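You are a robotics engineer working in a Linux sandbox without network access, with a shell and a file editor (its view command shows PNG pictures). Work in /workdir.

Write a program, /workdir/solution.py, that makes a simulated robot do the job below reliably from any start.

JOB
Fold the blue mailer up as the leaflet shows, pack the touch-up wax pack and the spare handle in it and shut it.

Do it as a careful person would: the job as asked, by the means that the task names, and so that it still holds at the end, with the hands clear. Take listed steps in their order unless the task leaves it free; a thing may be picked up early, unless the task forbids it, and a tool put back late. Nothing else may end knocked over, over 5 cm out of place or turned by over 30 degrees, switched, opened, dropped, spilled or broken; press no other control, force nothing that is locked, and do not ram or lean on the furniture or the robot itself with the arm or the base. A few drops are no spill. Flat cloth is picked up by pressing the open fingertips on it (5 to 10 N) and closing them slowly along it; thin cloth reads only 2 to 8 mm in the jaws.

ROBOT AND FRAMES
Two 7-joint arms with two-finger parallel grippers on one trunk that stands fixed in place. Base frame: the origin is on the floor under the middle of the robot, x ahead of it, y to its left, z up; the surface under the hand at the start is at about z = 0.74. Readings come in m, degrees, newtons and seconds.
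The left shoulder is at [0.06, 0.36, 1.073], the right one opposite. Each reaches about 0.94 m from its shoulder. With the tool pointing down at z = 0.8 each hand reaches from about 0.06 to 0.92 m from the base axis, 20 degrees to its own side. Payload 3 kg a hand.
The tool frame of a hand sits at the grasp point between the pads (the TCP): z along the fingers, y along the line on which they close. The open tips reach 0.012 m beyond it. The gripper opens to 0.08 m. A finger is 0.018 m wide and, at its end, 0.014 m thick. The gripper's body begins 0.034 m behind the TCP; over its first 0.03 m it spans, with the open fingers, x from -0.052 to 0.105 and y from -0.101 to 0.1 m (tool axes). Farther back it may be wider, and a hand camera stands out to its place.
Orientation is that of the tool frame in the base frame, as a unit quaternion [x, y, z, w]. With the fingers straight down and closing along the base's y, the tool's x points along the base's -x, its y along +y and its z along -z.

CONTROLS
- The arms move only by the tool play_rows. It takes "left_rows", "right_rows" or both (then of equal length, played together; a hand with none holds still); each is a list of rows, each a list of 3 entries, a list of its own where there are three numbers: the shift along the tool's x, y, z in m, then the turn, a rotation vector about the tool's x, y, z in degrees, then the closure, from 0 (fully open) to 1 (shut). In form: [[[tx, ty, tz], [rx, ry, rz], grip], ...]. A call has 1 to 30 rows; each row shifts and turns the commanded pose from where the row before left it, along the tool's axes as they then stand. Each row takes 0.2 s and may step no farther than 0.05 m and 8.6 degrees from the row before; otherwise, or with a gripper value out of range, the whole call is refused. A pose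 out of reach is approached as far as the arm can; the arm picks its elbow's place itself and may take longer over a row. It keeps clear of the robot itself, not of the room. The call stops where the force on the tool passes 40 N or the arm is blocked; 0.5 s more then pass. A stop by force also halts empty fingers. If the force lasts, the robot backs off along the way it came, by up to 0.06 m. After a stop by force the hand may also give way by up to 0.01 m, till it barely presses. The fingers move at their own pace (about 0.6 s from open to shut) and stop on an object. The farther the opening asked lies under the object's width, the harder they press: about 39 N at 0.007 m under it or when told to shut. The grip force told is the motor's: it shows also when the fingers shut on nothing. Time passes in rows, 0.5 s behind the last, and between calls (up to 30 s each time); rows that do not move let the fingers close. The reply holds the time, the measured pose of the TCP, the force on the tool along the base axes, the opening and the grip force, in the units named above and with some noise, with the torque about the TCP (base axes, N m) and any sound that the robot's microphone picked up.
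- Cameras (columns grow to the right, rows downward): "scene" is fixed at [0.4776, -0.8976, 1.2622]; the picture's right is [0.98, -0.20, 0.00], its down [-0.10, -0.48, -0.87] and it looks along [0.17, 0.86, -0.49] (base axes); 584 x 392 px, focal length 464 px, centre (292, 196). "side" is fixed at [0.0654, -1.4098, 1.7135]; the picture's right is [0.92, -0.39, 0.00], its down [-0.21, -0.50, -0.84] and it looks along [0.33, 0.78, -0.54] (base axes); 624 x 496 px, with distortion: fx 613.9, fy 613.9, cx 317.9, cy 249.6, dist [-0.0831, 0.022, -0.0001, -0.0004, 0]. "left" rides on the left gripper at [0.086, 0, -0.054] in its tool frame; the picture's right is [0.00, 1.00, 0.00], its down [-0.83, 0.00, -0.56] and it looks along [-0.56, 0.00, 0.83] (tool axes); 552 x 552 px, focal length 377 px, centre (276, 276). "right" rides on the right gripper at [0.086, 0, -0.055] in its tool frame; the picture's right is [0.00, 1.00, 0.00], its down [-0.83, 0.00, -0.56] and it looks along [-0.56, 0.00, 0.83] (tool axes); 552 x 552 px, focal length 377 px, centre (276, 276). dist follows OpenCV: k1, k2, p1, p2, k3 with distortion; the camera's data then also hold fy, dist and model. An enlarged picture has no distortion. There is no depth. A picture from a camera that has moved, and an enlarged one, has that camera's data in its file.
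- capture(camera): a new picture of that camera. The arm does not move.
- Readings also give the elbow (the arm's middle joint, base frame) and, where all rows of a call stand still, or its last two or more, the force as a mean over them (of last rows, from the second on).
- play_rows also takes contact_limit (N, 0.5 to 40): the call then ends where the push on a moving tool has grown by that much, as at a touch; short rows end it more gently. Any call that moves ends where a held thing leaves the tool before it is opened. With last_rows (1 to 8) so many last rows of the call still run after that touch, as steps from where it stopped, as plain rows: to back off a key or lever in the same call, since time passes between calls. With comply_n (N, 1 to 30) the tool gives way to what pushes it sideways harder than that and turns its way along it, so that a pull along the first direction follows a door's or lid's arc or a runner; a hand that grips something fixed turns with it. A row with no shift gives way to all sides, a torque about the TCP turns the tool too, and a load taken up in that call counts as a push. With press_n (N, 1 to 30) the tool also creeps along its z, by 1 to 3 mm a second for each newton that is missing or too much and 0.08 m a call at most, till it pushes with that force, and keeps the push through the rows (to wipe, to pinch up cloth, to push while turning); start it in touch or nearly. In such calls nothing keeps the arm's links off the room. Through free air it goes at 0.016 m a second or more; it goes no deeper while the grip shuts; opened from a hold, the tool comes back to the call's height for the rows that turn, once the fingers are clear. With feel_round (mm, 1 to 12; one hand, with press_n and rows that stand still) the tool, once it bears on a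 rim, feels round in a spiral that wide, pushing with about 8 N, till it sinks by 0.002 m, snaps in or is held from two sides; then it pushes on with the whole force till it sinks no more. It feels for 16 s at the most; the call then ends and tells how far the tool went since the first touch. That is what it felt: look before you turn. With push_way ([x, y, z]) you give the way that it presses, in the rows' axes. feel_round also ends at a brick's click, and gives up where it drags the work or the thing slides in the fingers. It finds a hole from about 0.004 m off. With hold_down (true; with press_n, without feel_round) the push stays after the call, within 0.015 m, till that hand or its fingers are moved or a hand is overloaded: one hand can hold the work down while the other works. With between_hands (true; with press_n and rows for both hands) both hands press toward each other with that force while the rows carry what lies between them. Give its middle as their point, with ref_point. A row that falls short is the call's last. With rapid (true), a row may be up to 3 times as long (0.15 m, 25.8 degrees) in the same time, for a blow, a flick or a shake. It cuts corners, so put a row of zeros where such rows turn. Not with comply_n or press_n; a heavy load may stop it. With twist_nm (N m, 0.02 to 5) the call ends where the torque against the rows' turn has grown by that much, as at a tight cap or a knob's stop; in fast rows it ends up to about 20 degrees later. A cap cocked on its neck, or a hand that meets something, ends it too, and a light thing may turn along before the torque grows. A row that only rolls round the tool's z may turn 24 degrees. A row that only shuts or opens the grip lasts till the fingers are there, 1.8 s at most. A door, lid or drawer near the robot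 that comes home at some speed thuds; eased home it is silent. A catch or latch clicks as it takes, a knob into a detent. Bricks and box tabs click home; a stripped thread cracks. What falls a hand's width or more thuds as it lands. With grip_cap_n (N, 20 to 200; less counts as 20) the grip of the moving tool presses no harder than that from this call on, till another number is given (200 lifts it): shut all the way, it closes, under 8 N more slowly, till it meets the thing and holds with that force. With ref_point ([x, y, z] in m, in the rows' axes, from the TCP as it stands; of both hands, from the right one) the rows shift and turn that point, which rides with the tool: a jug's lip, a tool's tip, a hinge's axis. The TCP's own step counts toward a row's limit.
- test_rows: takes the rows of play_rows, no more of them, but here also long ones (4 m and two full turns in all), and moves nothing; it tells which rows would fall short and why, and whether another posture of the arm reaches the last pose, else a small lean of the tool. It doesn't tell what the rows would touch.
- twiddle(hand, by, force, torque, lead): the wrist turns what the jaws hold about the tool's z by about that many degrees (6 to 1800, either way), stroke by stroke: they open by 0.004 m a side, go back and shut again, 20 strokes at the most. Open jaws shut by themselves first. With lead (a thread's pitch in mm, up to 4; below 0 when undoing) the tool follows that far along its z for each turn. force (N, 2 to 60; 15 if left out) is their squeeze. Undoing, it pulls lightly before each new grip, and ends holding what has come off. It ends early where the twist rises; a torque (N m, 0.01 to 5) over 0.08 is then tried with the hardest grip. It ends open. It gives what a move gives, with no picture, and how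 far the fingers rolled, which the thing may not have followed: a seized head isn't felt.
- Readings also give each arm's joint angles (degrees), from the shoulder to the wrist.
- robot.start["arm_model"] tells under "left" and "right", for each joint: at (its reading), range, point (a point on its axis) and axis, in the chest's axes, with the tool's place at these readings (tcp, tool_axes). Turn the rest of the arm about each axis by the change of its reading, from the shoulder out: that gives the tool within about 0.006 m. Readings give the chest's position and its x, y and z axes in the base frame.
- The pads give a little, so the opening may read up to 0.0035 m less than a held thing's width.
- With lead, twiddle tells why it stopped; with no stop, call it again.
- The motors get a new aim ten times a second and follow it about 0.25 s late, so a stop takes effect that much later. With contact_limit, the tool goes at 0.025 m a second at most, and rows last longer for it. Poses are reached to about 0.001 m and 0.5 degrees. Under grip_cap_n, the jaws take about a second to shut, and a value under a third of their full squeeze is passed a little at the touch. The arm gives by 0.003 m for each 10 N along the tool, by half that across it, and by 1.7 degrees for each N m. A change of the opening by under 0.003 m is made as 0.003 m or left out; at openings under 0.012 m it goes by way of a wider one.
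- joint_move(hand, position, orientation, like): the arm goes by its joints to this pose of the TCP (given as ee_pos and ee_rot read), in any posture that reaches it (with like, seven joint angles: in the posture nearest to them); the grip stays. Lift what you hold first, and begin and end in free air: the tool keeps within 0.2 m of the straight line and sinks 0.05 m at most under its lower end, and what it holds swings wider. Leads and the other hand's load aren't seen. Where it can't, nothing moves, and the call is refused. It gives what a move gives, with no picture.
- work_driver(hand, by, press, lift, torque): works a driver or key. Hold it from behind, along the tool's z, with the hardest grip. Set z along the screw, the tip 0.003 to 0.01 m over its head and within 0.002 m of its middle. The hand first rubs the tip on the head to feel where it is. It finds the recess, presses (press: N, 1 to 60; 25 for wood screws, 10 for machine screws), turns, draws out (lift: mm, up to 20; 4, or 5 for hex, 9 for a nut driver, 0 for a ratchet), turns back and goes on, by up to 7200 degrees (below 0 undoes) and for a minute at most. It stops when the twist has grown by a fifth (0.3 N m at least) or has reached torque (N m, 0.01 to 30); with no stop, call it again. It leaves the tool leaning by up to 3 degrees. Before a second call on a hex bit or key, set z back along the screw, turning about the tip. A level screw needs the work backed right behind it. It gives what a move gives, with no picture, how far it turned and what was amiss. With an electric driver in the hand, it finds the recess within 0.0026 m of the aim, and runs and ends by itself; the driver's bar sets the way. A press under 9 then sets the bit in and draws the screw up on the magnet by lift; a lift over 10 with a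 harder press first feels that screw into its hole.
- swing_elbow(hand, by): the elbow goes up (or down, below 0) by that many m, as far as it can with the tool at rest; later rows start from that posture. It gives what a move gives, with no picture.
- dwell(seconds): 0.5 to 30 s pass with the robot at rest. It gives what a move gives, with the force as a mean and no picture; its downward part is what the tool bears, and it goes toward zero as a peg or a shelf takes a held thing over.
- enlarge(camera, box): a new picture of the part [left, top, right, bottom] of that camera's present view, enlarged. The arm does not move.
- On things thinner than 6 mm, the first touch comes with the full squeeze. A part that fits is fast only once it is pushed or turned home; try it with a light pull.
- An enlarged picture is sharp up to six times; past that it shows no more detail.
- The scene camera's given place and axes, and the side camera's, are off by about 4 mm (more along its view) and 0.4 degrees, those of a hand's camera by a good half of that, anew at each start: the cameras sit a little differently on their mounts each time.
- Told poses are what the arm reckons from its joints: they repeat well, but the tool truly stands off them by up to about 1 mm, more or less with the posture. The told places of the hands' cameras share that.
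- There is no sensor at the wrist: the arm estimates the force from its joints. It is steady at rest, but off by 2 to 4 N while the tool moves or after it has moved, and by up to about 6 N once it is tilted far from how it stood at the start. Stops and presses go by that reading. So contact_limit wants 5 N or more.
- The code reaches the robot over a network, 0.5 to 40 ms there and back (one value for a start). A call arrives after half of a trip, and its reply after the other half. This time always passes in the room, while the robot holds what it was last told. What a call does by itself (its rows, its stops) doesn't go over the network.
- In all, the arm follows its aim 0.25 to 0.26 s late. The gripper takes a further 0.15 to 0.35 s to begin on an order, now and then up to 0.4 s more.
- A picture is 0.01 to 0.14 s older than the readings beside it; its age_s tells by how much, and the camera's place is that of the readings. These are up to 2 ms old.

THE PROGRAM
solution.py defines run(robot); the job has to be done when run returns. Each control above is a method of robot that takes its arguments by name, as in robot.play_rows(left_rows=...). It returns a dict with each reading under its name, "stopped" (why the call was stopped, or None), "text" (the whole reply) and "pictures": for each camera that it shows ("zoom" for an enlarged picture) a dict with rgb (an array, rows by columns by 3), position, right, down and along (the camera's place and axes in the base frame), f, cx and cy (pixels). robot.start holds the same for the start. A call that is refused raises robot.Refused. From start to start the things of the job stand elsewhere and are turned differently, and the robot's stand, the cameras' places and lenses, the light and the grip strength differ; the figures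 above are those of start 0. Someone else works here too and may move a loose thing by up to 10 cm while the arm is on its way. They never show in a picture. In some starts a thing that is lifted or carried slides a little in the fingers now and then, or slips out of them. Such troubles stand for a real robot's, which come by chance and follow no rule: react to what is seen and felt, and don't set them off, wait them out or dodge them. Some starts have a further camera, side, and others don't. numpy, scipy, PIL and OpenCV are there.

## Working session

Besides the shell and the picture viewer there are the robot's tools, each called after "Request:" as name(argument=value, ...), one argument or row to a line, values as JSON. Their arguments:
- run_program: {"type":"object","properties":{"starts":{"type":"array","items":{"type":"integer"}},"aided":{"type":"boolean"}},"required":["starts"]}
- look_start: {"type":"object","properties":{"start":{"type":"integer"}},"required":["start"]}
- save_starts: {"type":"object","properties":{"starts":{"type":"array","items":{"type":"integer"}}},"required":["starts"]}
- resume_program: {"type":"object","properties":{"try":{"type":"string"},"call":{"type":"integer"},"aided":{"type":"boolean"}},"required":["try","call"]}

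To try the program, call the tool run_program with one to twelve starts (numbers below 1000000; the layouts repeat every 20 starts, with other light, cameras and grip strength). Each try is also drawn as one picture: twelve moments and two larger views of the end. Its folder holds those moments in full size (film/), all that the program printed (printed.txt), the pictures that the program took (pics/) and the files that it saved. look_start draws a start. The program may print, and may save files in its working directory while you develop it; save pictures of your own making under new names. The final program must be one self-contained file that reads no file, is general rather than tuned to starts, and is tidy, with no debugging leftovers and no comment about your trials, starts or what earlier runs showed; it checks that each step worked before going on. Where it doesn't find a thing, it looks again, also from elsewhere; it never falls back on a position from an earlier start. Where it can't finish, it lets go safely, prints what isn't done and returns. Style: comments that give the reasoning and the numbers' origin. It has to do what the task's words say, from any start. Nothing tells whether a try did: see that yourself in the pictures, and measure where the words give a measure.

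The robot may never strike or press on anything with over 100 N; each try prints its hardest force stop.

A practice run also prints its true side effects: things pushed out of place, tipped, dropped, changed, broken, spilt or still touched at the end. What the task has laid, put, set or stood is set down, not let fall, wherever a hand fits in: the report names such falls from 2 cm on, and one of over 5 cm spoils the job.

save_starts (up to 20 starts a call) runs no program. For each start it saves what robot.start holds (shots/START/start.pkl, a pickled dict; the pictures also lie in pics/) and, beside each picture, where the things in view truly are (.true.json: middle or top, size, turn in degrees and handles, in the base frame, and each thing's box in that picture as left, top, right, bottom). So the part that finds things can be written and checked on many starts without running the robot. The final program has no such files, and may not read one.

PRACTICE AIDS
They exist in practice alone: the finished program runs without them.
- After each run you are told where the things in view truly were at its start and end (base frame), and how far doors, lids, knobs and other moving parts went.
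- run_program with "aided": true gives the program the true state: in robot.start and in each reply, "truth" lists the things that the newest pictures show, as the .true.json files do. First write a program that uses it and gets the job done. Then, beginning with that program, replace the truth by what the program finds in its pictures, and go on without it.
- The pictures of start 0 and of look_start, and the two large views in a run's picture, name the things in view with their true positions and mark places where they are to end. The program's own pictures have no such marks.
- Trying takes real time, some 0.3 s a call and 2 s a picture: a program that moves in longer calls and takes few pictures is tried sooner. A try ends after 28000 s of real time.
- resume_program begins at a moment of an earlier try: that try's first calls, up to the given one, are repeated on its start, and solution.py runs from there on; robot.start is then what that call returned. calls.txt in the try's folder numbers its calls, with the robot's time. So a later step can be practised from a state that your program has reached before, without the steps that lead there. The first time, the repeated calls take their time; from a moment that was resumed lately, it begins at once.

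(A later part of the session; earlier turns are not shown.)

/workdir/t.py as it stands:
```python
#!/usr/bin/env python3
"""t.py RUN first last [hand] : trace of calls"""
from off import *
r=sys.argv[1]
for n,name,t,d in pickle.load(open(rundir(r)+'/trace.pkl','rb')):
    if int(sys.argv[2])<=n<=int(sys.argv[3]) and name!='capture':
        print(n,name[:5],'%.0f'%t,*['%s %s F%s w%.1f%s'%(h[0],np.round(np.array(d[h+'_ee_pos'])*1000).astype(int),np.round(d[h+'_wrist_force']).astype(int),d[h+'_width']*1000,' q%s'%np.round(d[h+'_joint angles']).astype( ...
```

```bash
cd /workdir && sed -n 1,400p src/7_job.py
```

```text
# ---------------------------------------------------------------------------------------------------- the job

class Job:
    def __init__(self, robot):
        self.robot, self.arms = robot, Arms(robot)
        self.errors = {h: np.zeros(6) for h in SIDE}    # of the hand cameras
        self.mailer = self.edge = self.top = None
        self.places = {}                                # item: its Place on the table, None while that isn't known
        self.holder = None                              # the hand that holds the mailer
        self.clamped = None                             # (x, lean) of its hold, if that is on the front wall
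        self.unsure = ()                                # creases that have been worked since the last look
        self.taken = None                               # the Place of the item last picked up, and the grasp
        self.near = -1                                  # sign of x on the blank's side toward the robot
        self.latched = set()                            # signs of the sides whose tabs are in their slots

    def locked(self, name):
        """Once a side wall's tabs are in, its three creases and the two ears inside it no longer move."""
        return name[0] in ('outer', 'top', 'inner', 'front ear', 'back ear') and name[1] in self.latched

    # ------------------------------------------------------------------------------------------------ looking

    def travel(self, h, pose):
        """Up to a height that clears the upright lid (225) and over to a pose, through free air."""
        arms = self.arms
        height = max(pose.p[2], TABLE + 265)
        if arms.error(h, pose)[0] < 40 and pose.p[2] == height:
            return arms.approach(h, pose)
        arms.lift_elbow(h)
        arms.approach(h, arms.raised(h, 265), pose._replace(p=vec(*pose.p[:2], height)), pose)

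    def shoot(self, h):
        self.arms.wait(0.5)         # a picture is up to 0.14 s older than its readings, so let the arm come to rest
        reply = self.arms.note(self.robot.capture(camera=h))
        return View(h, {**self.arms.reading, **reply}, self.errors[h])

    def views_from(self, poses):
        for h, pose in poses.items():
            if max(self.arms.error(h, pose)) > 8:
                self.travel(h, pose)
                self.arms.unwind(h)
        return [self.shoot(h) for h in poses]

    def lookouts(self, az=105, slant=42):
        flat = self.mailer.angles.get('back', 0) < 45
        target = self.mailer.frame.out((0, 50, 0) if flat else (0, 20, 50))
        return {h: lookout(h, target, az, slant, 500 if flat else 400) for h in SIDE if h != self.holder}

    def track(self, views, creases, search):
        """Fit the mailer from where it last was; the creases named may stand at any angle."""
        fits = []
        # While the back wall is only just begun, the lid can outweigh the rest: it lies down and tips the base up.
        back = self.mailer.angles.get('back', 0)
        for tip in (0, back) if 5 < back < 50 else (0,):
            mailer = self.mailer.bent({'base': tip})
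            if search:
                mailer = best_place(mailer, views, steps(-130, 130, 13), steps(-42, 42, 6))
            spread = {name: 4 for name, angle in mailer.angles.items() if angle and not self.locked(name)}
            mailer = refine(mailer, views, {**spread, **dict.fromkeys(creases, 15)}, spans=(20, 12, 8, 5))
            for name in creases:
                mailer = best_angle(mailer, views, name, steps(-90, 93, 3) if name == 'lid' else steps(-30, 126, 3),
                                    self.mailer.angles.get(name, 0))
            fits.append(refine(mailer, views, {**spread, **dict.fromkeys(creases, 4)}, spans=(8, 5, 4, 3)))
        return max(fits, key=lambda mailer: agreement(mailer, views))

    def look(self, *creases, thorough=False):
        """Measure the mailer with the hands that are free; if it isn't where it was, search wider and from elsewhere.
        thorough: from all three bearings together."""
        views = []
        for az, slant in ((105, 42), (140, 35), (80, 30)):
            views = (views if thorough else []) + self.views_from(self.lookouts(az, slant))
            for search in (False, True) if az == 80 or not thorough else ():
                mailer = self.track(views, (*self.unsure, *creases), search)
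                if agreement(mailer, views) > 0.62:
                    self.mailer, self.unsure = mailer, ()
                    return mailer.frame
        raise Trouble('the mailer does not look as it should')

    def confirm(self, h):
        """With h about to take hold, the other hand looks again: someone may have moved the mailer meanwhile."""
        self.holder, planned = h, self.mailer.frame
        if self.look().gap(planned) > 8:
            raise Trouble('the mailer has been moved')
        return self.mailer.frame

    def table_views(self, x=500):
        """Each half of the table from 450 above, the cameras over its near edge."""
        return self.views_from({h: lookout(h, vec(x + 120, SIDE[h] * 340, TABLE), 180, 15, 466) for h in SIDE})

    def survey(self):
        """Find the blank, calibrate the cameras on it from bearings 120 degrees apart, and map the table."""
        views = self.table_views() + self.views_from({h: lookout(h, vec(630, 0, TABLE), 105, 42, 560) for h in SIDE})
        self.mailer = find_blank(views)
        views += self.views_from({h: lookout(h, self.mailer.frame.out((0, 50, 0)) * (0.5, 0.5, 1) + vec(300, 0, 0), 60, 42, 420)
                                  for h in SIDE})
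        self.mailer = refine(self.mailer, views, {}, self.errors, (12, 8, 5, 4, 3, 3))
        if min(agreement(self.mailer, [view]) for view in views[2:]) < 0.7:
            raise Trouble('the pictures of the blank do not agree')
        self.edge, self.top = find_table(views)
        self.near = -1 if abs(self.mailer.frame.yaw) < 90 else 1
        self.spot_items(views, (WAX, HANDLE))

    def spot_items(self, views, items):
        area = (MAP[..., 0] > self.edge) & (cv2.blur(self.top.astype(np.float32), (41, 41)) > 0.4)
        for item in items:
            self.places[item] = find_item(item, views, self.mailer, area)

    def locate(self, item):
        """Where an item lies: where it was last seen, or else looked for over the whole table, from two places."""
        for x in (500, 580):
            if self.places[item] is None:
                self.spot_items(self.table_views(x) + self.views_from(self.lookouts()), [item])
        if self.places[item] is None:
            raise Trouble(f'the {item} is not to be seen')
        return self.places[item]

    # ------------------------------------------------------------------------------------------------ trying again

    def back_out(self, h):
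        """Jaws open, then back along the fingers and up, or by the first other way that is free."""
        arms = self.arms
        p, R, g = arms.aim[h]
        if arms.width(h) > g + 1.5:
            arms.grip(h, arms.width(h) + 14, grip_cap_n=200)
        arms.lift_elbow(h)
        for way in (-R[:, 2], vec(0, 0, 1), vec(0, SIDE[h], 0.3)):
            with suppress(Trouble):
                arms.move(h, Pose(arms.aim[h].p + 70 * way, R, None), step=8)
                return arms.approach(h, arms.raised(h, 265))

    def let_go(self):
        """Put back what is being carried and get the hands out of whatever they are in, the holder last."""
        arms = self.arms
        if arms.carrying:
            with suppress(Trouble):
                self.put_back(arms.carrying)
        for h in sorted(SIDE, key=lambda h: h == self.holder):
            if arms.aim[h].p[2] < TABLE + 260 and h != arms.carrying:
                self.back_out(h)
        self.holder = self.clamped = None

    def attempt(self, what, step, *args):
        """Each step looks, works, looks again and raises Trouble if it hasn't got there; it then gets another go."""
        for _ in range(5):
            try:
                return step(*args)
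            except (Trouble, self.robot.Refused) as trouble:
                print(f'{what}: {trouble}')
                with suppress(Trouble, self.robot.Refused):
                    self.let_go()
        raise Trouble(what)

    def expect(self, angles):
        """Note how creases should stand after the work that follows; the next look measures them, whatever happens."""
        self.mailer, self.unsure = self.mailer.bent(angles), tuple(angles)

    def check(self, name, least):
        self.look()
        if self.mailer.angles[name] < least:
            self.look(name, thorough=True)
        if self.mailer.angles[name] < least:
            raise Trouble(f'it stands at {self.mailer.angles[name]:.0f} degrees only')

    # ------------------------------------------------------------------------------------------------ the items

    def pick(self, item, for_box):
        """Take an item from the table; returns the hand."""
        arms = self.arms
        lie, frame = self.locate(item)
        h = nearer_hand(frame.c)
        self.places[item] = None
        gap = np.inf
        for _ in range(5):
            at = frame.out((0, lie.grip, hang(lie)))
            R = item_axes(h, Place(lie, frame), for_box)
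            if R is None:
                raise Trouble(f'the {item} is out of reach')
            grasp = Pose(at - R @ vec(*TIP), R, lie.width + 20)
            hover = grasp._replace(p=grasp.p - 70 * R[:, 2], g=80)
            self.travel(h, hover) if arms.error(h, hover)[0] > 60 else arms.approach(h, hover)
            if gap < 4:             # two looks in a row agree
                break
            seen = find_item(item, [self.shoot(h)], self.mailer, np.linalg.norm(MAP - at[:2], axis=2) < 140)
            if seen is None:
                raise Trouble(f'the {item} is not where it was')
            if not seen.lie.grip and abs(wrap(seen.frame.yaw - frame.yaw)) > 90:       # its two ends look alike
                seen = Place(seen.lie, Frame(*seen.frame.c[:2], seen.frame.yaw + 180))
            gap = seen.frame.gap(frame) if seen.lie is lie else np.inf
            lie, frame = seen
        else:
            raise Trouble(f'the {item} does not lie still')
        arms.move(h, grasp._replace(p=grasp.p - 25 * R[:, 2]), step=12)
        arms.feel(h, grasp)
        if not arms.nip(h, lie.width, grip_cap_n=25):          # the wax pack is a light carton
            raise Trouble(f'the jaws missed the {item}')
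        arms.carrying, self.taken = h, (lie, frame, grasp._replace(g=None))
        return h

    def carry_item(self, h, *poses, **options):
        arms, lie = self.arms, self.taken[0]
        try:
            arms.move(h, *poses, **options)
        except Trouble:
            arms.wait(1)            # jaws that have lost their load need this long to shut
            raise
        finally:
            if arms.width(h) < lie.width / 2:
                arms.carrying = None
        if not arms.carrying:
            raise Trouble(f'the {lie.item} slipped out')

    def put_down(self, h, *poses):
        """Take the item the last of its way by feel, and let go of it wherever that ends."""
        arms = self.arms
        with suppress(Trouble):
            arms.feel(h, *poses)
        arms.carrying = None
        arms.grip(h, self.taken[0].width + 8, grip_cap_n=200)
        p, R, _ = arms.aim[h]
        arms.move(h, Pose(p - 45 * R[:, 2], R, None), step=10)

    def put_back(self, h):
        lie, frame, grasp = self.taken
        over_box = np.linalg.norm((self.arms.aim[h].p - self.mailer.frame.c)[:2]) < 250
        now = self.arms.raised(h, 150 if over_box else hang(lie) + 35)
        self.carry_item(h, now, grasp._replace(p=vec(*grasp.p[:2], now.p[2])),
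                        grasp._replace(p=grasp.p + vec(0, 0, 20)), step=15)
        self.put_down(h, grasp)
        self.places[lie.item] = Place(lie, frame)

    def clearance(self):
        """Map of how far each cell is from the room that the work needs: the strip in which the box is folded, with
        the low sweep of the leaning hands beside it, and the way of the flat blank to the table's edge."""
        x, y = MAP[..., 0] - self.edge, abs(MAP[..., 1])
        free = ~((y < 375) | ((x < 90) & (y < 470))).astype(bool)
        if not any(self.mailer.angles.values()):
            for part in steps(0, 1, 0.05):
                points = cells(self.mailer.frame.toward(self.station('edge'), part).out(BLANK.point))
                column, row = np.clip(points, 0, np.array(free.shape[::-1]) - 1).astype(int).T
                free[row, column] = False
        return cv2.distanceTransform(free.astype(np.uint8), cv2.DIST_L2, 3) * CELL

    def handy(self, item):
        """Whether an item can be taken as packing needs it."""
        place = self.locate(item)
        return item_axes(nearer_hand(place.frame.c), place, True) is not None

    def park(self, item):
        """Set an item aside, lengthwise to the robot, unless it is both handy and out of the way."""
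        (lie, frame), clearance = self.locate(item), self.clearance()
        if self.handy(item) and sample(clearance, cells(frame.out(lie.solids))).min() > 12:
            return
        h, bare = nearer_hand(frame.c), self.top.copy()
        for other, place in self.places.items():
            if place is not None and other != item:
                bare &= np.linalg.norm(MAP - place.frame.c[:2], axis=2) > 100
        bare |= (np.linalg.norm(MAP - frame.c[:2], axis=2) < 70) & (MAP[..., 0] > self.edge + 30)
        fits = cv2.erode((bare & (clearance > 15)).astype(np.uint8), np.ones((51, 15), np.uint8)) > 0
        fits &= (np.linalg.norm(MAP - shoulder(h), axis=2) < 730) & (MAP[..., 1] * SIDE[h] > 0)
        if not fits.any():
            raise Trouble(f'there is no room to set the {item} aside')
        # Nearest to where it lies, but rather inward than out toward the table's end.
        cost = np.linalg.norm(MAP - frame.c[:2], axis=2) + 2 * abs(MAP[..., 1])
        spot = MAP.reshape(-1, 2)[np.where(fits, cost, np.inf).argmin()]
        h = self.pick(item, False)
        lie, frame, (p, R, _) = self.taken
        turn = wrap(2 * -frame.yaw) / 2
        if not -45 < SIDE[h] * (attitude(h, R)[0] + turn) < 245:
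            turn -= 180 * np.sign(turn)
        goal = Frame(*spot, frame.yaw + turn)
        down = Pose(goal.c + rz(turn) @ (p - frame.c) + vec(0, 0, 1), rz(turn) @ R, None)
        # It travels 25 mm up: clear of the card and of the other item, and no harm is done if it slips.
        above = down._replace(p=down.p + vec(0, 0, 25))
        self.carry_item(h, Pose(p + vec(0, 0, 25), R, None), above, step=15)
        self.put_down(h, down)
        self.places[item] = Place(lie, goal)

    # ------------------------------------------------------------------------------------------------ moving the mailer

    def station(self, name):
        """The three places of work. 'edge': the blank's long sides run along the table's edge, so that one end of the
        front wall and a corner of the tuck flap overhang it. 'inland': the near side strip is on the table far enough
        to be pressed on. 'square': the front wall faces the robot, and each hand has one side."""
        s = self.near
        if name == 'square':
            return Frame(np.clip(self.edge + 150, 600, 640), 0, -90)
        if name == 'edge':
            return Frame(self.edge + 35, s * 60, 90 + s * 87)
        # Inland the far strip's end gets as far as the leaflet may stand, so take a place where it lies on bare table.
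        end = block(-s * steps(180, 231, CELL), steps(-57, 57, CELL), (0,))
        return max((Frame(self.edge + 203, s * y, 90 + s * 80) for y in (100, 70, 40, 10, -20)),
                   key=lambda M: round(sample(self.top.astype(np.float32), cells(M.out(end))).mean(), 2))

    def slide_blank(self, goal):
        """One stretch of the flat blank's way."""
        arms, M = self.arms, self.mailer.frame
        plan = plan_cage(M, goal)
        if plan is None:
            return self.drag_blank(goal)
        corners, goal = plan
        middle = M.toward(goal, 0.5).yaw
        az = {h: min((0, 90, 180, 270), key=lambda a: abs(wrap(middle + a - SIDE[h] * 120))) for h in SIDE}

        def poses(frame, gap, z):
            return {h: cage_pose(frame, corners[h], az[h], gap, z) for h in SIDE}

        arms.move_together(poses(M, 8, 280))
        arms.move_together(poses(M, 8, 70))
        for h in SIDE:
            arms.settle(h)
        # Both cameras now see the blank from close by; it may have been moved while the hands were on their way.
        views = [self.shoot(h) for h in SIDE]
        seen = refine(self.mailer, views, {}, spans=(8, 5))
        if agreement(seen, views) < 0.35 or seen.frame.gap(M) > 8:
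            raise Trouble('the mailer has been moved')
        arms.move_together(poses(M, 8, 20), step=15)
        # The tips glide 0.8 from the card's edges, and nearly halfway up them: a tip that touches the table sticks there.
        arms.move_together(poses(M, 8, 1.4), step=5, contact_limit=10)
        arms.move_together(poses(M, 0.8, 1.4), step=3)
        count = int(np.ceil(max(abs(wrap(goal.yaw - M.yaw)) / 3, np.linalg.norm(goal.c - M.c) / 10)))
        way = [poses(M.toward(goal, k / count), 0.8, 1.4) for k in range(1, count + 1)]
        arms.play({h: [pose[h] for pose in way] for h in SIDE})
        self.mailer.frame = goal
        arms.move_together(poses(goal, 6, 1.4), step=3)
        arms.move_together(poses(goal, 6, 265))

    def drag_blank(self, goal):
        """Where no pair of corners is in reach, fingertips pressed lightly on the blank draw it nearer by friction."""
        arms, M = self.arms, self.mailer.frame
        at = M.out((0, 45, 3))
        h = nearer_hand(at)
        R = grasp_axes(h, at, [180])
        if R is None:
            raise Trouble('the blank is out of reach')
        way = (goal.c - M.c) * min(1, 90 / np.linalg.norm(goal.c - M.c))

        def pose_at(z):
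            return Pose(touch(at + vec(0, 0, z - 1.5), vec(0, 0, 1), R), R, 0)

        self.travel(h, pose_at(25))
        arms.press(h, pose_at, 7)
        arms.move(h, arms.aim[h]._replace(p=arms.aim[h].p + way), step=5)
        self.mailer.frame = Frame(*(M.c + 0.7 * way)[:2], M.yaw)
        arms.move(h, arms.raised(h, 100))

    def clamp(self, x, lean, upright=True):
        """Hold the box by its front wall at x; upright: stand the wall up at 88 degrees, as the side walls need it."""
        arms, h = self.arms, HAND_AT[np.sign(x)]
        self.travel(h, clamp_pose(self.mailer, x, lean, 110, 40))
        planned = self.mailer           # measured by both cameras, and so better than what one of them sees now
        self.confirm(h)
        self.mailer = planned
        arms.move(h, clamp_pose(self.mailer, x, lean, 85))
        arms.feel(h, clamp_pose(self.mailer, x, lean))
        self.clamped = x, lean
        if not arms.nip(h, 3):
            raise Trouble('the jaws missed the front wall')
        if upright:
            self.mailer = self.mailer.bent({'front': 88})
            arms.move(h, clamp_pose(self.mailer, x, lean), turn=4)

    def release(self):
        arms, h = self.arms, self.holder
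        if self.clamped:
            arms.grip(h, 40)
            arms.move(h, clamp_pose(self.mailer, *self.clamped, 150), step=20)
        elif h:
            arms.move(h, arms.raised(h, 150), step=20)
        self.holder = self.clamped = None

    def hold_wall(self, x, lean):
        """Make sure that the front wall is clamped at x, and measure the box as it is held."""
        if not self.clamped or self.clamped[0] != x:
            self.release()
            self.look('front')
            self.clamp(x, lean)
        return self.look()

    def bring(self, name):
        """Take the mailer to a station: caged while it is flat, and by the front wall once that stands."""
        goal = self.station(name)
        for _ in range(6):
            M = self.look()
            if M.gap(goal, 270) < 11:           # the tuck flap's corner is 270 out and has 14 to spare at the edge
                return M
            if self.mailer.angles.get('front', 0) < 45:
                self.slide_blank(goal)
                continue
            # Pads that lie square to the wall cling to it when they open, so the hand leans: away from its shoulder,
            # which keeps the wrist bent, unless the reach asks for the other way.
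            self.clamp(-35 * self.near, -10 if name == 'square' or goal.c[0] > 715 else 10, upright=False)
            idle = OTHER[self.holder]
            self.travel(idle, lookout(idle, vec(goal.c[0], SIDE[idle] * 100, TABLE), 105, 42, 420))
            count = int(np.ceil(max(abs(wrap(goal.yaw - M.yaw)) / 5, np.linalg.norm(goal.c - M.c) / 15)))
            way = [Mailer(M.toward(goal, k / count), self.mailer.angles) for k in range(1, count + 1)]
            self.arms.play({self.holder: [clamp_pose(mailer, *self.clamped, g=0) for mailer in way]})
            self.mailer = way[-1]
            self.release()
        raise Trouble('the mailer does not get to its place')

    def press_on(self, h, at, R, g, force):
```

```bash
cd /workdir && sed -n 401,800p src/7_job.py; cat src/8_run.py
```

```text
        """Hold the flat card down with the open fingertips; the other hand then measures it as it is held."""
        M = self.mailer.frame

        def pose_at(z):
            return M.pose((*at, 3 + 9 * np.sqrt(max(0, 1 - R[2, 2] ** 2)) + z), R, g)

        self.travel(h, pose_at(25 + 100 * sin(self.mailer.angles['base'])))
        self.confirm(h)
        self.arms.press(h, pose_at, force)
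        return self.confirm(h)

    # ------------------------------------------------------------------------------------------------ leaflet, picture 2

    def get_under(self, h, sy, x, outside, under):
        """Beyond the table's edge, dip the fingertips 9 below the top and slide them under the overhanging card."""
        M = self.mailer.frame

        def pose(y, z):
            return M.pose((x, y, z), hand(-90 * sy, 38, 90 * sy), 0, (9, 0, 12))

        if max(pose(y, 0).p[0] for y in (outside, under)) > self.edge - 22:
            raise Trouble('the card does not overhang enough')
        self.travel(h, pose(outside, 25))
        self.arms.feel(h, pose(outside, -9), pose(under, -9))

    def fold_front(self):
        arms, s = self.arms, self.near
        h = HAND_AT[-s]
        self.bring('edge')
        # Pressed behind its middle, the base would tip up about its back crease. 27 off centre, one fingertip is
        # over the table's edge no more and the other not yet on the slots.
        M = self.press_on(OTHER[h], (-s * 27, -12), hand(-90, 40, 90), 80, 16)
        self.get_under(h, -1, s * 78, -135, -108)

        def pose(a):
            return ramp(M, -1, s * np.interp(a, (25, 70), (78, 25)), a, np.interp(a, (0, 60), (53, 48)),
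                        np.interp(a, (0, 25, 110), (38, 50, 58)))

        self.expect({'front': 76})
        arms.move(h, *map(pose, [*steps(-8, 70, 3), *steps(76, 136, 6)]))
        arms.wait(3)
        arms.move(h, *map(pose, steps(130, 58, 8)))
        arms.move(h, arms.raised(h, 120))
        self.release()
        self.check('front', 60)

    def lift_back(self):
        """Start the back wall's crease from the tuck flap's corner, the only part of that end that overhangs.
        It stays some 20 degrees up, enough to get under it again away from the edge."""
        arms, s = self.arms, self.near
        h = HAND_AT[s]
        self.bring('edge')
        M = self.press_on(OTHER[h], (-s * 27, -12), hand(-90, 8, -90), 80, 17)
        self.get_under(h, 1, s * 58, 295, 266)

        def pose(a, radius=None):
            return ramp(M, 1, s * 58, a, radius or np.interp(a, (0, 60), (210, 190)), np.interp(a, (0, 8, 90), (38, 45, 60)))

        self.mailer = self.mailer.bent({'lid': 4})
        self.expect({'back': 19})
        arms.move(h, *map(pose, [*steps(0, 10, 2), *steps(12, 64, 4), *steps(56, 16, 8)]), pose(16, 250))
        arms.move(h, arms.raised(h, 200))
        self.check('back', 12)
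        self.release()

    def fold_back(self):
        """The lid swings right over the base here, so the holder presses on the near side strip instead."""
        arms, s = self.arms, self.near
        h = HAND_AT[s]
        self.bring('inland')
        M = self.press_on(OTHER[h], (s * 193, 0), hand(outward(s)), 70, 27)
        start = min(16, self.mailer.angles['back'] - 8)

        def long(a, radius=None):
            return ramp(M, 1, s * 35, a, radius or np.interp(a, (20, 60), (203, 190)), np.interp(a, (8, 90), (45, 60)))

        def short(a):
            return ramp(M, 1, s * 12, a, np.interp(a, (100, 150), (54, 51)), np.interp(a, (95, 150), (62, 38)))

        self.travel(h, long(start, 250))
        self.expect({'back': 86})
        arms.move(h, long(start), step=20)
        arms.move(h, *map(long, steps(start, 88, 4)))
        arms.move(h, short(88), step=20)
        arms.move(h, *map(short, steps(94, 130, 6)))
        # From here on the ears meet the side strips and the blank creeps forward: 160 asked makes about 148.
        arms.move(h, *map(short, (140, 148, 154, 160)), step=1.5)
        arms.wait(4)
        arms.move(h, *map(short, steps(154, 99, 5)), ramp(M, 1, s * 12, 80, 50, 70),
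                  M.pose((s * 12, 110, 55), hand(-90, 70, 90)), M.pose((s * 12, 190, 150), hand(-90, 50, 90)))
        self.mailer = self.mailer.bent({('back ear', 1): -10, ('back ear', -1): -10})
        self.check('back', 80)
        self.release()

    # ------------------------------------------------------------------------------------------------ leaflet, picture 3

    def fold_front_ear(self, s):
        arms, h = self.arms, HAND_AT[s]
        M = self.hold_wall(-s * 62, 25)

        def pose(a, z=41):
            return front_ear_pose(M, s, 88, a, z)

        # In from the side: straight above the ear the hand would come too near the holder's wrist.
        self.travel(h, M.pose((s * 190, -60, 170), hand(-90, 6, outward(s)), 0))
        arms.approach(h, pose(-20, 85))
        arms.feel(h, pose(-20))
        self.expect({('front ear', s): 85})
        arms.move(h, *map(pose, steps(-10, 156, 10)))
        arms.wait(3)
        arms.move(h, *map(pose, steps(140, 60, 20)), pose(60, 95), M.pose((s * 190, -50, 170), hand(-90, 6, outward(s))))
        self.check(('front ear', s), 68)

    def fold_back_ear(self, s):
        arms, h = self.arms, HAND_AT[s]
        M, out = self.hold_wall(-s * 62, 25), outward(s)
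        R = hand(out + 180, 62, out)

        def pose(a):
            return back_ear_pose(M, s, self.mailer.angles['back'], a)

        self.travel(h, M.pose((s * 190, 30, 90), R, 78))
        self.expect({('back ear', s): 85})
        arms.move(h, M.pose((s * 190, 45, 55), R), pose(-42), step=15)
        arms.move(h, *map(pose, [*steps(-35, 70, 7), *steps(75, 115, 5), *steps(120, 156, 9)]))
        arms.wait(3)
        arms.move(h, *[pose(a)._replace(g=0) for a in (140, 125, 110)], M.pose((s * 170, 25, 60), R),
                  M.pose((s * 230, 0, 160), hand(out + 180, 30, out)))
        self.check(('back ear', s), 68)

    # ------------------------------------------------------------------------------------------------ pictures 4 and 5

    def raise_side(self, s):
        """The holder lifts the box by 22 mm, the other hand gets under the side strip and creases the outer wall."""
        arms, h = self.arms, HAND_AT[s]
        M, out = self.hold_wall(-s * 62, 25), outward(s)
        held = arms.aim[self.holder]

        def pose(x, z):
            return M.pose((s * x, -20, z), hand(out + 180, 38, out), 0, (-9, 0, 12))

        self.travel(h, pose(255, 25))
        arms.feel(h, pose(255, 2))
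        arms.move(self.holder, held._replace(p=held.p + vec(0, 0, 22)), step=8)
        arms.move(h, pose(210, 2), step=8)
        arms.move(self.holder, held, step=8)
        self.expect({('outer', s): 36})
        arms.move(h, *[side_ramp(M, s, a, np.interp(a, (10, 60), (50, 44)), np.interp(a, (5, 60), (38, 58)))
                       for a in steps(8, 76, 4)])
        arms.wait(2)
        arms.move(h, *[side_ramp(M, s, a, 44, 55) for a in steps(70, 30, 8)], side_ramp(M, s, 26, 85, 50))
        self.check(('outer', s), 22)
        arms.clicks = 0

    def nudge_back(self, s):
        """Under 84 degrees the back wall lifts its ear's corner into the way of the side wall's top.
        A push on the wing, by the open hand's rear finger, leaves it at the upper end of its play."""
        arms, h, M = self.arms, HAND_AT[s], self.mailer.frame

        def pose(x, y):
            return M.pose((s * x, y, 122), hand(outward(s) + 180, 60, outward(s)), 78)

        self.travel(h, pose(230, 20))
        arms.move(h, pose(160, 56), pose(120, 56))
        arms.move(h, pose(120, 4), step=10)
        arms.move(h, pose(120, 45), step=5)
        arms.move(h, pose(170, 45), pose(230, 0))

    def roll_over(self, s):
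        """Take the side strip, from wherever it stands, to where both its walls are between the jaws, 13 apart."""
        arms, h, M = self.arms, HAND_AT[s], self.mailer.frame
        total = sum(self.mailer.angles.get((name, s), 0) for name in ('outer', 'top', 'inner'))
        if total < 110:
            total = min(total, 80) - 8
            self.travel(h, side_roll(M, s, total, 0, 85))
        else:
            total = min(total - 15, 235)
            astride = side_roll(M, s, total, 70)
            self.travel(h, astride._replace(p=astride.p + vec(0, 0, 70)))
            arms.feel(h, astride)
        self.mailer = self.mailer.bent({('top', s): 56})
        self.expect({('outer', s): 82, ('inner', s): 65})           # what it springs back to if it is let go
        arms.move(h, *[side_roll(M, s, a) for a in (*range(0, 89, 4), *range(90, 180, 6), *range(180, 247, 3)) if a >= total])
        arms.move(h, *[pinch_pose(M, s, *pose) for pose in
                       ((28, -12, 31.5), (24, -12, 31.3), (20, -12, 31), (16, -11, 30.5), (13, -5, 28))], step=1)
        arms.move(h, pinch_pose(M, s, 13, 0, 24), step=1.5)

    def roll_side(self, s):
        """The tabs end up standing on the floor beside their slots. Only the shut jaws get them right over these, but
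        then the walls are clamped too tightly to slide. So the palm presses on the wall's top, and the jaws shut and open."""
        arms, h = self.arms, HAND_AT[s]
        M = self.hold_wall(-s * 62, 25)
        if not arms.clicks:
            if not self.latched:
                self.nudge_back(s)
            self.roll_over(s)
            # The palm is 46 above the fingertips and meets the top, which is 66 high till the tabs are in, at z = 20.
            arms.move(h, pinch_pose(M, s, 13, 0, 17), step=1.5)
            for _ in range(3):
                if not arms.clicks:
                    arms.grip(h, 0)
                    arms.bear(h, 24)
                    arms.wait(2)
                    arms.grip(h, 14)
                    arms.move(h, arms.aim[h]._replace(p=arms.aim[h].p + vec(0, 0, 1)))
            if arms.clicks:
                arms.bear(h, 18)    # the top still slopes by 10 degrees; this lays it flat
            arms.move(h, pinch_pose(M, s, 14, 0, 26), step=4)
            arms.grip(h, 40)
            arms.move(h, arms.raised(h, 150))
        if not arms.clicks:
            raise Trouble('the tabs did not click')
        self.latched.add(s)
        self.mailer, self.unsure = self.mailer.bent({('outer', s): 89.5, ('top', s): 88, ('inner', s): 91, 'back': 88,
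                                                     ('front ear', s): 89, ('back ear', s): 89}), ()
        self.look()

    # ------------------------------------------------------------------------------------------------ leaflet, picture 6

    def fold_wing(self, s, x, lean):
        """x and lean are the holder's."""
        arms, h = self.arms, HAND_AT[s]
        M, out = self.hold_wall(x, lean), outward(s)
        R = hand(out + 180, 68, out)

        def pose(a):
            return wing_pose(M, s, self.mailer.angles['back'], self.mailer.angles['lid'], a)

        self.travel(h, M.pose((s * 190, 95, 100), R, 0))
        self.expect({('wing', s): 92})
        arms.move(h, pose(-25), step=15)
        arms.move(h, *map(pose, steps(-15, 145, 8)))
        arms.move(h, *map(pose, (152, 158, 164)), step=2)
        arms.wait(3)
        arms.move(h, *map(pose, steps(155, 75, 10)), M.pose((s * 170, 10, 110), R),
                  M.pose((s * 230, 0, 170), hand(out + 180, 30, out)))
        self.check(('wing', s), 84)

    def fold_tuck(self):
        """Keep the tuck flap upright while the lid swings back: that creases the flap, and the lid stays some
        60 degrees open, which a hand needs to get down to the box."""
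        arms, h = self.arms, 'right'
        M = self.hold_wall(-22, 12)
        start = self.mailer.angles['lid']

        def pose(lid, height=42, g=None):
            return tuck_pose(M, 1, self.mailer.angles['back'], lid, height, g)

        self.travel(h, pose(start, 90, 50))
        arms.feel(h, pose(start))
        if not arms.nip(h, 3):
            raise Trouble('the jaws missed the tuck flap')
        self.expect({'lid': -61, 'tuck': 60})
        arms.move(h, *map(pose, steps(start, -108, 4)))
        arms.wait(3)
        arms.move(h, *map(pose, steps(-104, -60, 4)))
        arms.grip(h, 40)
        arms.move(h, pose(-60, 110))
        self.release()
        self.look()
        if self.mailer.angles['lid'] > -45 or self.mailer.angles['tuck'] < 40:
            raise Trouble('the lid has sprung back')

    # ------------------------------------------------------------------------------------------------ packing

    def packed(self, item, h):
        M = self.mailer.frame
        return in_box(item, *self.views_from({h: lookout(h, M.out((0, 0, 10)), 90, 18, 340)}), M)

    def tip_back(self):
        """Lift the box's front till what is in it slides to the back, out of the tuck flap's way."""
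        self.hold_wall(-22, 12)
        way = [clamp_pose(self.mailer.bent({'base': a}), *self.clamped) for a in steps(0, 44, 4)]
        self.arms.move(self.holder, *way)
        self.arms.wait(1)
        self.arms.move(self.holder, *way[::-1])
        self.release()

    def pack(self, item):
        """Lay an item lengthwise in the box. The hand's body, 46 above the fingertips, comes to rest between the front
        wall and the lid, and gets lowest when it leans 8 degrees to the front."""
        arms = self.arms
        self.look()
        if self.places[item] is None and self.packed(item, 'left'):
            return self.tip_back()  # it left the jaws over the box, and may lie anywhere in it
        if not self.handy(item):
            self.park(item)
        h = self.pick(item, True)
        M, s, lie = self.mailer.frame, -SIDE[h], self.taken[0]
        low = hang(lie) + 25

        def pose(x, z, y=lie.way[0][0]):
            return M.pose((x, y, z), hand(outward(s), 8, -90))

        # The item stays low till the box has been measured again and only the wall is left. At 120 the hand clears the wing.
        self.carry_item(h, arms.raised(h, low + 5), pose(s * 290, low), step=20)
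        self.holder = h
        M = self.look()
        self.holder = None
        self.carry_item(h, pose(s * 260, low), pose(s * 190, 120), pose(0, 120), pose(0, 85), step=20)
        arms.settle(h)
        self.put_down(h, *[pose(0, z, y) for y, z in lie.way])
        if not self.packed(item, h):
            raise Trouble('it is not to be seen in the box')

    # ------------------------------------------------------------------------------------------------ leaflet, picture 7

    def hold_side(self, s):
        h, M = HAND_AT[s], self.mailer.frame
        self.travel(h, wall_top_pose(M, s, 90))
        self.confirm(h)
        self.arms.press(h, lambda z: wall_top_pose(M, s, 64 + z), 17)
        return self.look()

    def shut(self):
        arms, h, s = self.arms, 'right', 1
        self.look('tuck')
        M = self.hold_side(-s)
        start = self.mailer.angles['lid']
        if start < 0:
            self.travel(h, M.pose((s * 140, *on_lid(start - 16, 10, 15)), hand(outward(s) + 180, 62, outward(s)), 0))
            self.expect({'lid': 17})
            arms.move(h, lid_push_pose(M, s, start - 8, 10), step=15)
            arms.move(h, *[lid_push_pose(M, s, a) for a in steps(start - 2, 66, 6)])
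            arms.wait(2)
            arms.move(h, *[lid_push_pose(M, s, a) for a in steps(60, -4, 8)],
                      M.pose((s * 170, 90, 190), hand(outward(s) + 180, 62, outward(s))))
            M = self.look()
            start = self.mailer.angles['lid']

        def open_hand(a):
            return astride_pose(M, s, on_lid(a, np.interp(a, (0, 30), (18, 22)), 2), np.interp(a, (-30, 20), (0, -20)), 80)

        def pressing(a):
            return astride_pose(M, s, on_lid(a, np.interp(a, (72, 90), (35, 28))), np.interp(a, (72, 84), (16, 0)), 46)

        self.travel(h, open_hand(min(start - 8, 40)))
        self.mailer = self.mailer.bent({'tuck': 89, ('wing', 1): 92, ('wing', -1): 92})
        self.expect({'lid': 90})
        arms.move(h, *map(open_hand, steps(min(start - 8, 40), 45, 5)))
        arms.move(h, vee_pose(M, s, 45, 50, 26, 40), step=4)
        # At 115 degrees the flap's end is 95 from the lid's crease and passes inside the front wall, which is 106 from it.
        arms.move(h, *[vee_pose(M, s, 45, t, 26, np.interp(t, (50, 115), (40, 36))) for t in steps(55, 115, 5)])
        arms.move(h, *[vee_pose(M, s, a, np.interp(a, (62, 72), (115, 108)), np.interp(a, (45, 72), (26, 35)),
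                                np.interp(a, (45, 72), (36, 22))) for a in steps(48, 72, 3)])
        arms.move(h, *map(pressing, steps(74, 93, 2)))
        arms.wait(2)
        arms.move(h, arms.raised(h, 110), step=4)
        self.release()
        # Only the tuck flap, inside the front wall, holds the lid down against its crease. A gap shows best from behind,
        # where the lid's front edge stands out against the table.
        middle = self.look().out((0, 0, 50))
        self.mailer = self.track(self.views_from({h: lookout(h, middle, 62, 52, 340) for h in SIDE}), ['lid'], False)
        if self.mailer.angles['lid'] < 86:
            raise Trouble(f"it stands at {self.mailer.angles['lid']:.0f} degrees only")

    def plan(self):
        """The steps in their order, as (what, step, arguments...)."""
        yield 'finding the blank', self.survey
        for item in (WAX, HANDLE):
            yield f'setting the {item} aside', self.park, item
        yield 'folding the front wall', self.fold_front
        yield 'starting the back wall', self.lift_back
        yield 'folding the back wall', self.fold_back
        yield 'turning the box to the robot', self.bring, 'square'
        for s in (-1, 1):
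            yield f'folding the {HAND_AT[s]} front ear', self.fold_front_ear, s
            yield f'folding the {HAND_AT[s]} back ear', self.fold_back_ear, s
        for s in (1, -1):
            yield f'raising the {HAND_AT[s]} side wall', self.raise_side, s
            yield f'rolling the {HAND_AT[s]} side wall in', self.roll_side, s
        yield 'folding the left wing', self.fold_wing, -1, 62, 25
        yield 'folding the right wing', self.fold_wing, 1, -22, 12
        yield 'folding the tuck flap', self.fold_tuck
        for item in (WAX, HANDLE):
            yield f'packing the {item}', self.pack, item
        yield 'shutting the lid', self.shut


def run(robot):
    job = Job(robot)
    plan = list(job.plan())
    for done, step in enumerate(plan):
        try:
            job.attempt(*step)
        except (Trouble, robot.Refused):
            print('Not done: ' + ', '.join(what for what, *_ in plan[done:]))
            return
    print('The mailer is folded, packed and shut.')
```

```bash
cd /workdir && ./L 67_41 400 | cut -c1-170 | sed -n '/== 14/,$p' | head -60; ./t.py 67_41 436 485 | cut -c1-170
```

```text
== 14 rolling the left side wall in  #418 t=678 peak=15
  v63 0.93 0s (606.9 -2.8 -89.1) err[1.9 0.8 -0.3] F89 L7 B88 be+89 be-84 fe-83 fe+89 o+90 t+88 i+91 o-36
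  STOP #424 stopped in row 11 (left hand): the held thing left the tool; the commanded pose is now the [-2.   1.1  0.3] [-1.3 -2.9 -0.7]
  #436 heard: click, click
  v64 0.90 0s (607.2 -4.9 -89.2) err[3.0 1.2 -0.3] F89 L7 B89 be+89 be-89 fe-89 fe+89 o+90 t+88 i+91 o-90 t-88 i-91
== 15 folding the left wing  #446 t=726 peak=27
  v65 0.90 0s (607.2 -5.1 -89.2) err[3.1 1.1 -0.3] F89 L7 B89 be+89 be-89 fe-89 fe+89 o+90 t+88 i+91 o-90 t-88 i-91
  v66 0.88 0s (606.9 -5.9 -89.5) err[3.2 0.7 -0.4] F89 L6 B89 be+89 be-89 fe-89 fe+89 o+90 t+88 i+91 o-90 t-88 i-91 w-94
== 16 folding the right wing  #461 t=761 peak=7
  v67,68 0.78 1s (610.1 -3.6 -87.6) err[-0.4 1.8 0.2] F90 L5 B90 be+89 be-89 fe-89 fe+89 o+90 t+88 i+91 o-90 t-88 i-91 w-94
  v69 0.08 0s (598.6 -25.3 -77.0) err[21.2 -52.3 9.5] F90 L6(86) B92(89) be+89 be-89 fe-89 fe+89 o+90 t+88 i+91(87) o-90 t-88 i-91 w-94
  v69 0.27 0s (722.5 8.5 -86.1) err[-5.0 73.5 0.4] F76(91) L7(86) B93(89) be+89 be-89 fe-89 fe+89 o+90 t+88 i+91(87) o-90 t-88 i-91 w-94
  v70 0.05 0s (607.4 -8.2 -82.3) err[4.8 -42.6 4.3] F90 L4(86) B90 be+89 be-89 fe-89 fe+89 o+90 t+88 i+91(87) o-90 t-88 i-91 w-94
  v70 0.18 0s (703.0 11.9 -65.3) err[-9.5 54.1 21.2] F83(91) L6(86) B92 be+89 be-89 fe-89 fe+89 o+90 t+88 i+91(87) o-90 t-88 i-91 w-94
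  v71 0.01 0s (610.1 -18.7 -87.8) err[15.5 -40.6 -1.3] F90 L4(86) B90 be+89 be-89 fe-89 fe+89 o+90 t+88 i+91(87) o-90 t-88 i-91 w-94
  v71 0.19 0s (655.2 104.0 -83.7) err[-104.2 11.8 2.8] F90 L11(86) B91 be+89 be-89 fe-89 fe+89 o+90 t+88 i+91(87) o-90 t-88 i-91 w-94
PRINT folding the right wing: the mailer does not look as it should
  v72,73 0.00 1s (610.1 -3.6 -87.6) err[6.7 -129.5 -0.1] F84(91) L5 B90 be+89 be-89 fe-89 fe+89 o+90 t+88(92) i+91(87) o-90 t-88 i-91 w-94
  v72,73 0.06 1s (742.7 8.7 -101.0) err[0.3 3.4 -13.5] F123(91) L6 B90 be+89 be-89 fe-89 fe+89 o+90 t+88(92) i+91(87) o-90 t-88 i-91 w-94
  v74,75 0.07 1s (621.7 12.9 -90.8) err[-9.3 -117.2 -3.3] F126(91) L5 B91 be+89 be-89 fe-89 fe+89 o+90 t+88(92) i+91(87) o-90 t-88 i-91 w-94
  v74,75 0.08 1s (741.3 -19.9 -48.8) err[28.8 0.8 38.7] F126(91) L7 B90 be+89 be-89 fe-89 fe+89 o+90 t+88(92) i+91(87) o-90 t-88 i-91 w-94
  v76,77 0.00 1s (610.1 -3.6 -87.6) err[6.7 -129.5 -0.1] F93 L5 B90 be+89 be-89 fe-89 fe+89 o+90 t+88(92) i+91(87) o-90 t-88 i-91 w-94
  v76,77 0.09 1s (742.5 -6.1 -98.2) err[15.0 2.6 -10.7] F82(91) L2 B92(90) be+89 be-89 fe-89 fe+89 o+90 t+88(92) i+91(87) o-90 t-88 i-91 w-91
PRINT folding the right wing: the mailer does not look as it should
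  v78,79 0.00 0s (610.1 -3.6 -87.6) err[6.7 -129.5 -0.1] F84(91) L5 B90 be+89 be-89 fe-89 fe+89 o+90 t+88(92) i+91(87) o-90 t-88 i-91 w-94
  v78,79 0.07 1s (743.3 8.9 -101.1) err[0.1 4.1 -13.6] F123(91) L6 B90 be+89 be-89 fe-89 fe+89 o+90 t+88(92) i+91(87) o-90 t-88 i-91 w-94
  v80,81 0.06 0s (617.7 10.5 -91.3) err[-7.0 -121.4 -3.8] F126(91) L5 B90 be+89 be-89 fe-89 fe+89 o+90 t+88(92) i+91(87) o-90 t-88 i-91 w-94
  v80,81 0.09 1s (742.1 -19.9 -49.2) err[28.8 1.6 38.3] F126(91) L7 B90 be+89 be-89 fe-89 fe+89 o+90 t+88(92) i+91(87) o-90 t-88 i-91 w-93
  v82,83 0.00 0s (610.1 -3.6 -87.6) err[6.7 -129.5 -0.1] F93 L5 B90 be+89 be-89 fe-89 fe+89 o+90 t+88(92) i+91(87) o-90 t-88 i-91 w-94
  v82,83 0.09 1s (742.5 -5.5 -98.4) err[14.4 2.7 -10.9] F83(91) L3 B92 be+89 be-89 fe-89 fe+89 o+90 t+88(92) i+91(87) o-90 t-88 i-91 w-91
PRINT folding the right wing: the mailer does not look as it should
  v84,85 0.00 0s (610.1 -3.6 -87.6) err[6.7 -129.5 -0.1] F84(91) L5 B90 be+89 be-89 fe-89 fe+89 o+90 t+88(92) i+91(87) o-90 t-88 i-91 w-94
  v84,85 0.06 1s (742.9 7.9 -100.6) err[1.1 3.7 -13.1] F126(91) L6 B90 be+89 be-89 fe-89 fe+89 o+90 t+88(92) i+91(87) o-90 t-88 i-91 w-94
  v86,87 0.06 0s (617.3 10.0 -91.2) err[-6.5 -121.7 -3.7] F126(91) L5 B90 be+89 be-89 fe-89 fe+89 o+90 t+88(92) i+91(87) o-90 t-88 i-91 w-94
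  v86,87 0.11 1s (740.4 -5.9 -54.7) err[14.7 0.5 32.8] F126(91) L5 B86(90) be+89 be-89 fe-89 fe+89 o+90 t+88(92) i+91(87) o-90 t-88 i-91 w-91
  v88,89 0.00 1s (610.1 -3.6 -87.6) err[6.7 -129.5 -0.1] F93 L5 B90 be+89 be-89 fe-89 fe+89 o+90 t+88(92) i+91(87) o-90 t-88 i-91 w-94
  v88,89 0.09 1s (742.1 -5.3 -98.6) err[14.2 2.3 -11.1] F82(91) L2 B92(90) be+89 be-89 fe-89 fe+89 o+90 t+88(92) i+91(87) o-90 t-88 i-91 w-91
PRINT folding the right wing: the mailer does not look as it should
  v90,91 0.01 0s (618.6 6.1 -83.2) err[-2.6 -120.6 4.3] F84(91) L5 B90 be+89 be-89 fe-89 fe+89 o+90 t+88(92) i+91(87) o-90 t-88 i-91 w-94
  v90,91 0.06 1s (743.0 8.2 -100.8) err[0.8 3.7 -13.3] F123(91) L6 B90 be+89 be-89 fe-89 fe+89 o+90 t+88(92) i+91(87) o-90 t-88 i-91 w-94
  v92,93 0.06 0s (617.5 11.1 -91.2) err[-7.6 -121.4 -3.7] F126(91) L5 B90 be+89 be-89 fe-89 fe+89 o+90 t+88(92) i+91(87) o-90 t-88 i-91 w-94
  v92,93 0.09 1s (742.2 -20.0 -49.2) err[28.9 1.8 38.3] F126(91) L8 B90 be+89 be-89 fe-89 fe+89 o+90 t+88(92) i+91(87) o-90 t-88 i-91 w-93
  v94,95 0.00 1s (610.1 -3.6 -87.6) err[6.7 -129.5 -0.1] F93 L5 B90 be+89 be-89 fe-89 fe+89 o+90 t+88(92) i+91(87) o-90 t-88 i-91 w-94
  v94,95 0.09 1s (742.3 -5.2 -98.9) err[14.1 2.5 -11.4] F81(91) L3 B92 be+89 be-89 fe-89 fe+89 o+90 t+88(92) i+91(87) o-90 t-88 i-91 w-91
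PRINT folding the right wing: the mailer does not look as it should
PRINT Not done: folding the right wing, folding the tuck flap, packing the wax pack, packing the handle, s
END #568 t=891 peak=8 cpu=30
436 play_ 714 l [603  85 770] F[-3  3 15] w14.2 r [553 -63 788] F[-1 -2 -2] w3.0
437 play_ 715 l [603  85 770] F[-5  4 17] w14.2 r [553 -63 788] F[-2 -2  0] w3.0
438 play_ 716 l [603  85 770] F[-6  4 21] w14.2 r [553 -63 788] F[-1 -2 -2] w3.0
439 play_ 717 l [602  85 778] F[-3  0 -4] w14.5 r [553 -63 789] F[-2 -2 -1] w3.0
440 play_ 718 l [602  85 778] F[-3 -2 -2] w40.3 r [553 -63 788] F[-2 -1 -1] w3.0
441 play_ 719 l [601  84 890] F[-2 -1  1] w40.3 r [553 -63 788] F[-1 -1 -1] w3.0
442 play_ 723 l [ 582  161 1058] F[-3 -2  1] w79.9 r [553 -63 788] F[-1 -1 -1] w3.0
443 play_ 724 l [ 582  162 1057] F[-3 -3  1] w79.9 r [553 -63 788] F[-1 -1 -1] w3.0
444 joint 725 l [ 582  163 1057] F[-2 -2  2] w79.9 r [553 -63 788] F[-1 -1 -1] w3.0
445 dwell 726 l [ 582  163 1057] F[-2 -2  2] w79.9 r [553 -63 788] F[-1  0 -1] w3.0
447 dwell 728 l [ 582  163 1057] F[-2 -2  2] w79.9 r [553 -63 788] F[-1 -1 -1] w3.0
449 play_ 734 l [700 196 973] F[-2 -2  0] w0.0 r [553 -63 788] F[ 0 -1 -2] w3.0
450 play_ 735 l [700 196 845] F[-3 -2  2] w0.0 r [553 -63 788] F[ 0 -1 -2] w3.0
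451 play_ 736 l [699 197 844] F[-3 -2  2] w0.0 r [553 -63 788] F[ 0  0 -1] w3.0
452 play_ 738 l [683 117 857] F[-2 -1  0] w0.0 r [553 -63 788] F[0 0 0] w3.0
453 play_ 742 l [624  66 845] F[-4  2  0] w0.0 r [553 -64 788] F[ 0 -4  0] w3.0
454 play_ 744 l [633  61 847] F[-7  2  0] w0.0 r [553 -64 789] F[ 0 -3  0] w3.0
455 dwell 748 l [633  61 847] F[-6  2  1] w0.0 r [553 -64 788] F[ 0 -3  0] w3.0
456 play_ 752 l [603 231 920] F[-2 -1  2] w0.0 r [552 -63 788] F[-2  1  0] w3.0
457 play_ 758 l [ 583  159 1057] F[-2 -1  0] w79.9 r [552 -63 788] F[-2 -2  0] w3.0
458 play_ 759 l [ 583  161 1057] F[-2 -1  0] w79.9 r [552 -63 788] F[-2 -1  0] w3.0
459 joint 760 l [ 583  160 1057] F[-2 -2  0] w79.9 r [552 -63 788] F[-2 -1  0] w3.0
460 dwell 761 l [ 583  160 1057] F[-2 -2  0] w79.9 r [552 -63 788] F[-2 -1  0] w3.0
462 play_ 762 l [ 583  161 1057] F[-2 -2  0] w79.9 r [552 -63 788] F[-2 -1  0] w39.9
463 play_ 764 l [ 583  161 1057] F[-2  0  0] w79.9 r [551 -70 890] F[-1  0 -1] w39.9
464 play_ 766 l [ 583  160 1057] F[-3 -2  2] w79.9 r [ 582 -172 1056] F[-1  0  0] w79.9
465 play_ 767 l [ 583  160 1057] F[-3 -2  2] w79.9 r [ 583 -170 1058] F[-1 -1  0] w79.9
466 dwell 768 l [ 583  160 1057] F[-3 -2  2] w79.9 r [ 583 -170 1058] F[-1 -1  0] w79.9
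468 dwell 769 l [ 583  160 1057] F[-3 -2  2] w79.9 r [ 583 -170 1058] F[-1 -1  0] w79.9
470 play_ 772 l [555  16 853] F[-2 -3  7] w39.9 r [ 583 -170 1058] F[ 0 -1  1] w79.9
471 play_ 772 l [554  16 851] F[-2 -3  6] w39.9 r [ 583 -170 1058] F[ 0 -1  1] w79.9
472 dwell 774 l [554  16 851] F[-2 -3  5] w39.9 r [ 583 -170 1058] F[ 0 -1  1] w79.9
474 play_ 776 l [554  16 850] F[-2  0  5] w39.9 r [ 525  -90 1077] F[-1  0  0] w79.9
475 joint 777 l [555  16 850] F[-2 -2  4] w39.9 r [ 526  -91 1076] F[ 0 -1  1] w79.9
476 dwell 778 l [554  16 850] F[-2 -3  4] w39.9 r [ 525  -91 1076] F[ 0 -1  1] w79.9
478 play_ 781 l [554  16 850] F[-1 -2  3] w39.9 r [ 649 -112 1087] F[-1 -2  0] w79.9
479 dwell 782 l [554  16 850] F[-1 -2  4] w39.9 r [ 649 -112 1087] F[-1 -2  0] w79.9
481 play_ 784 l [554  33 918] F[-1 -1 -1] w39.9 r [ 649 -112 1087] F[-1 -1  0] w79.9
482 play_ 786 l [ 556   33 1003] F[-2  0  0] w39.9 r [ 649 -112 1087] F[-1  0  1] w79.9
483 play_ 786 l [ 553   31 1004] F[-2 -1  0] w39.9 r [ 649 -112 1087] F[-1 -1  1] w79.9
484 play_ 788 l [ 586  162 1057] F[-3 -2  0] w79.9 r [ 649 -112 1087] F[-1  0 -1] w79.9
485 joint 789 l [ 586  162 1057] F[-2 -1 -1] w79.9 r [ 649 -112 1087] F[-1  0 -1] w79.9
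```

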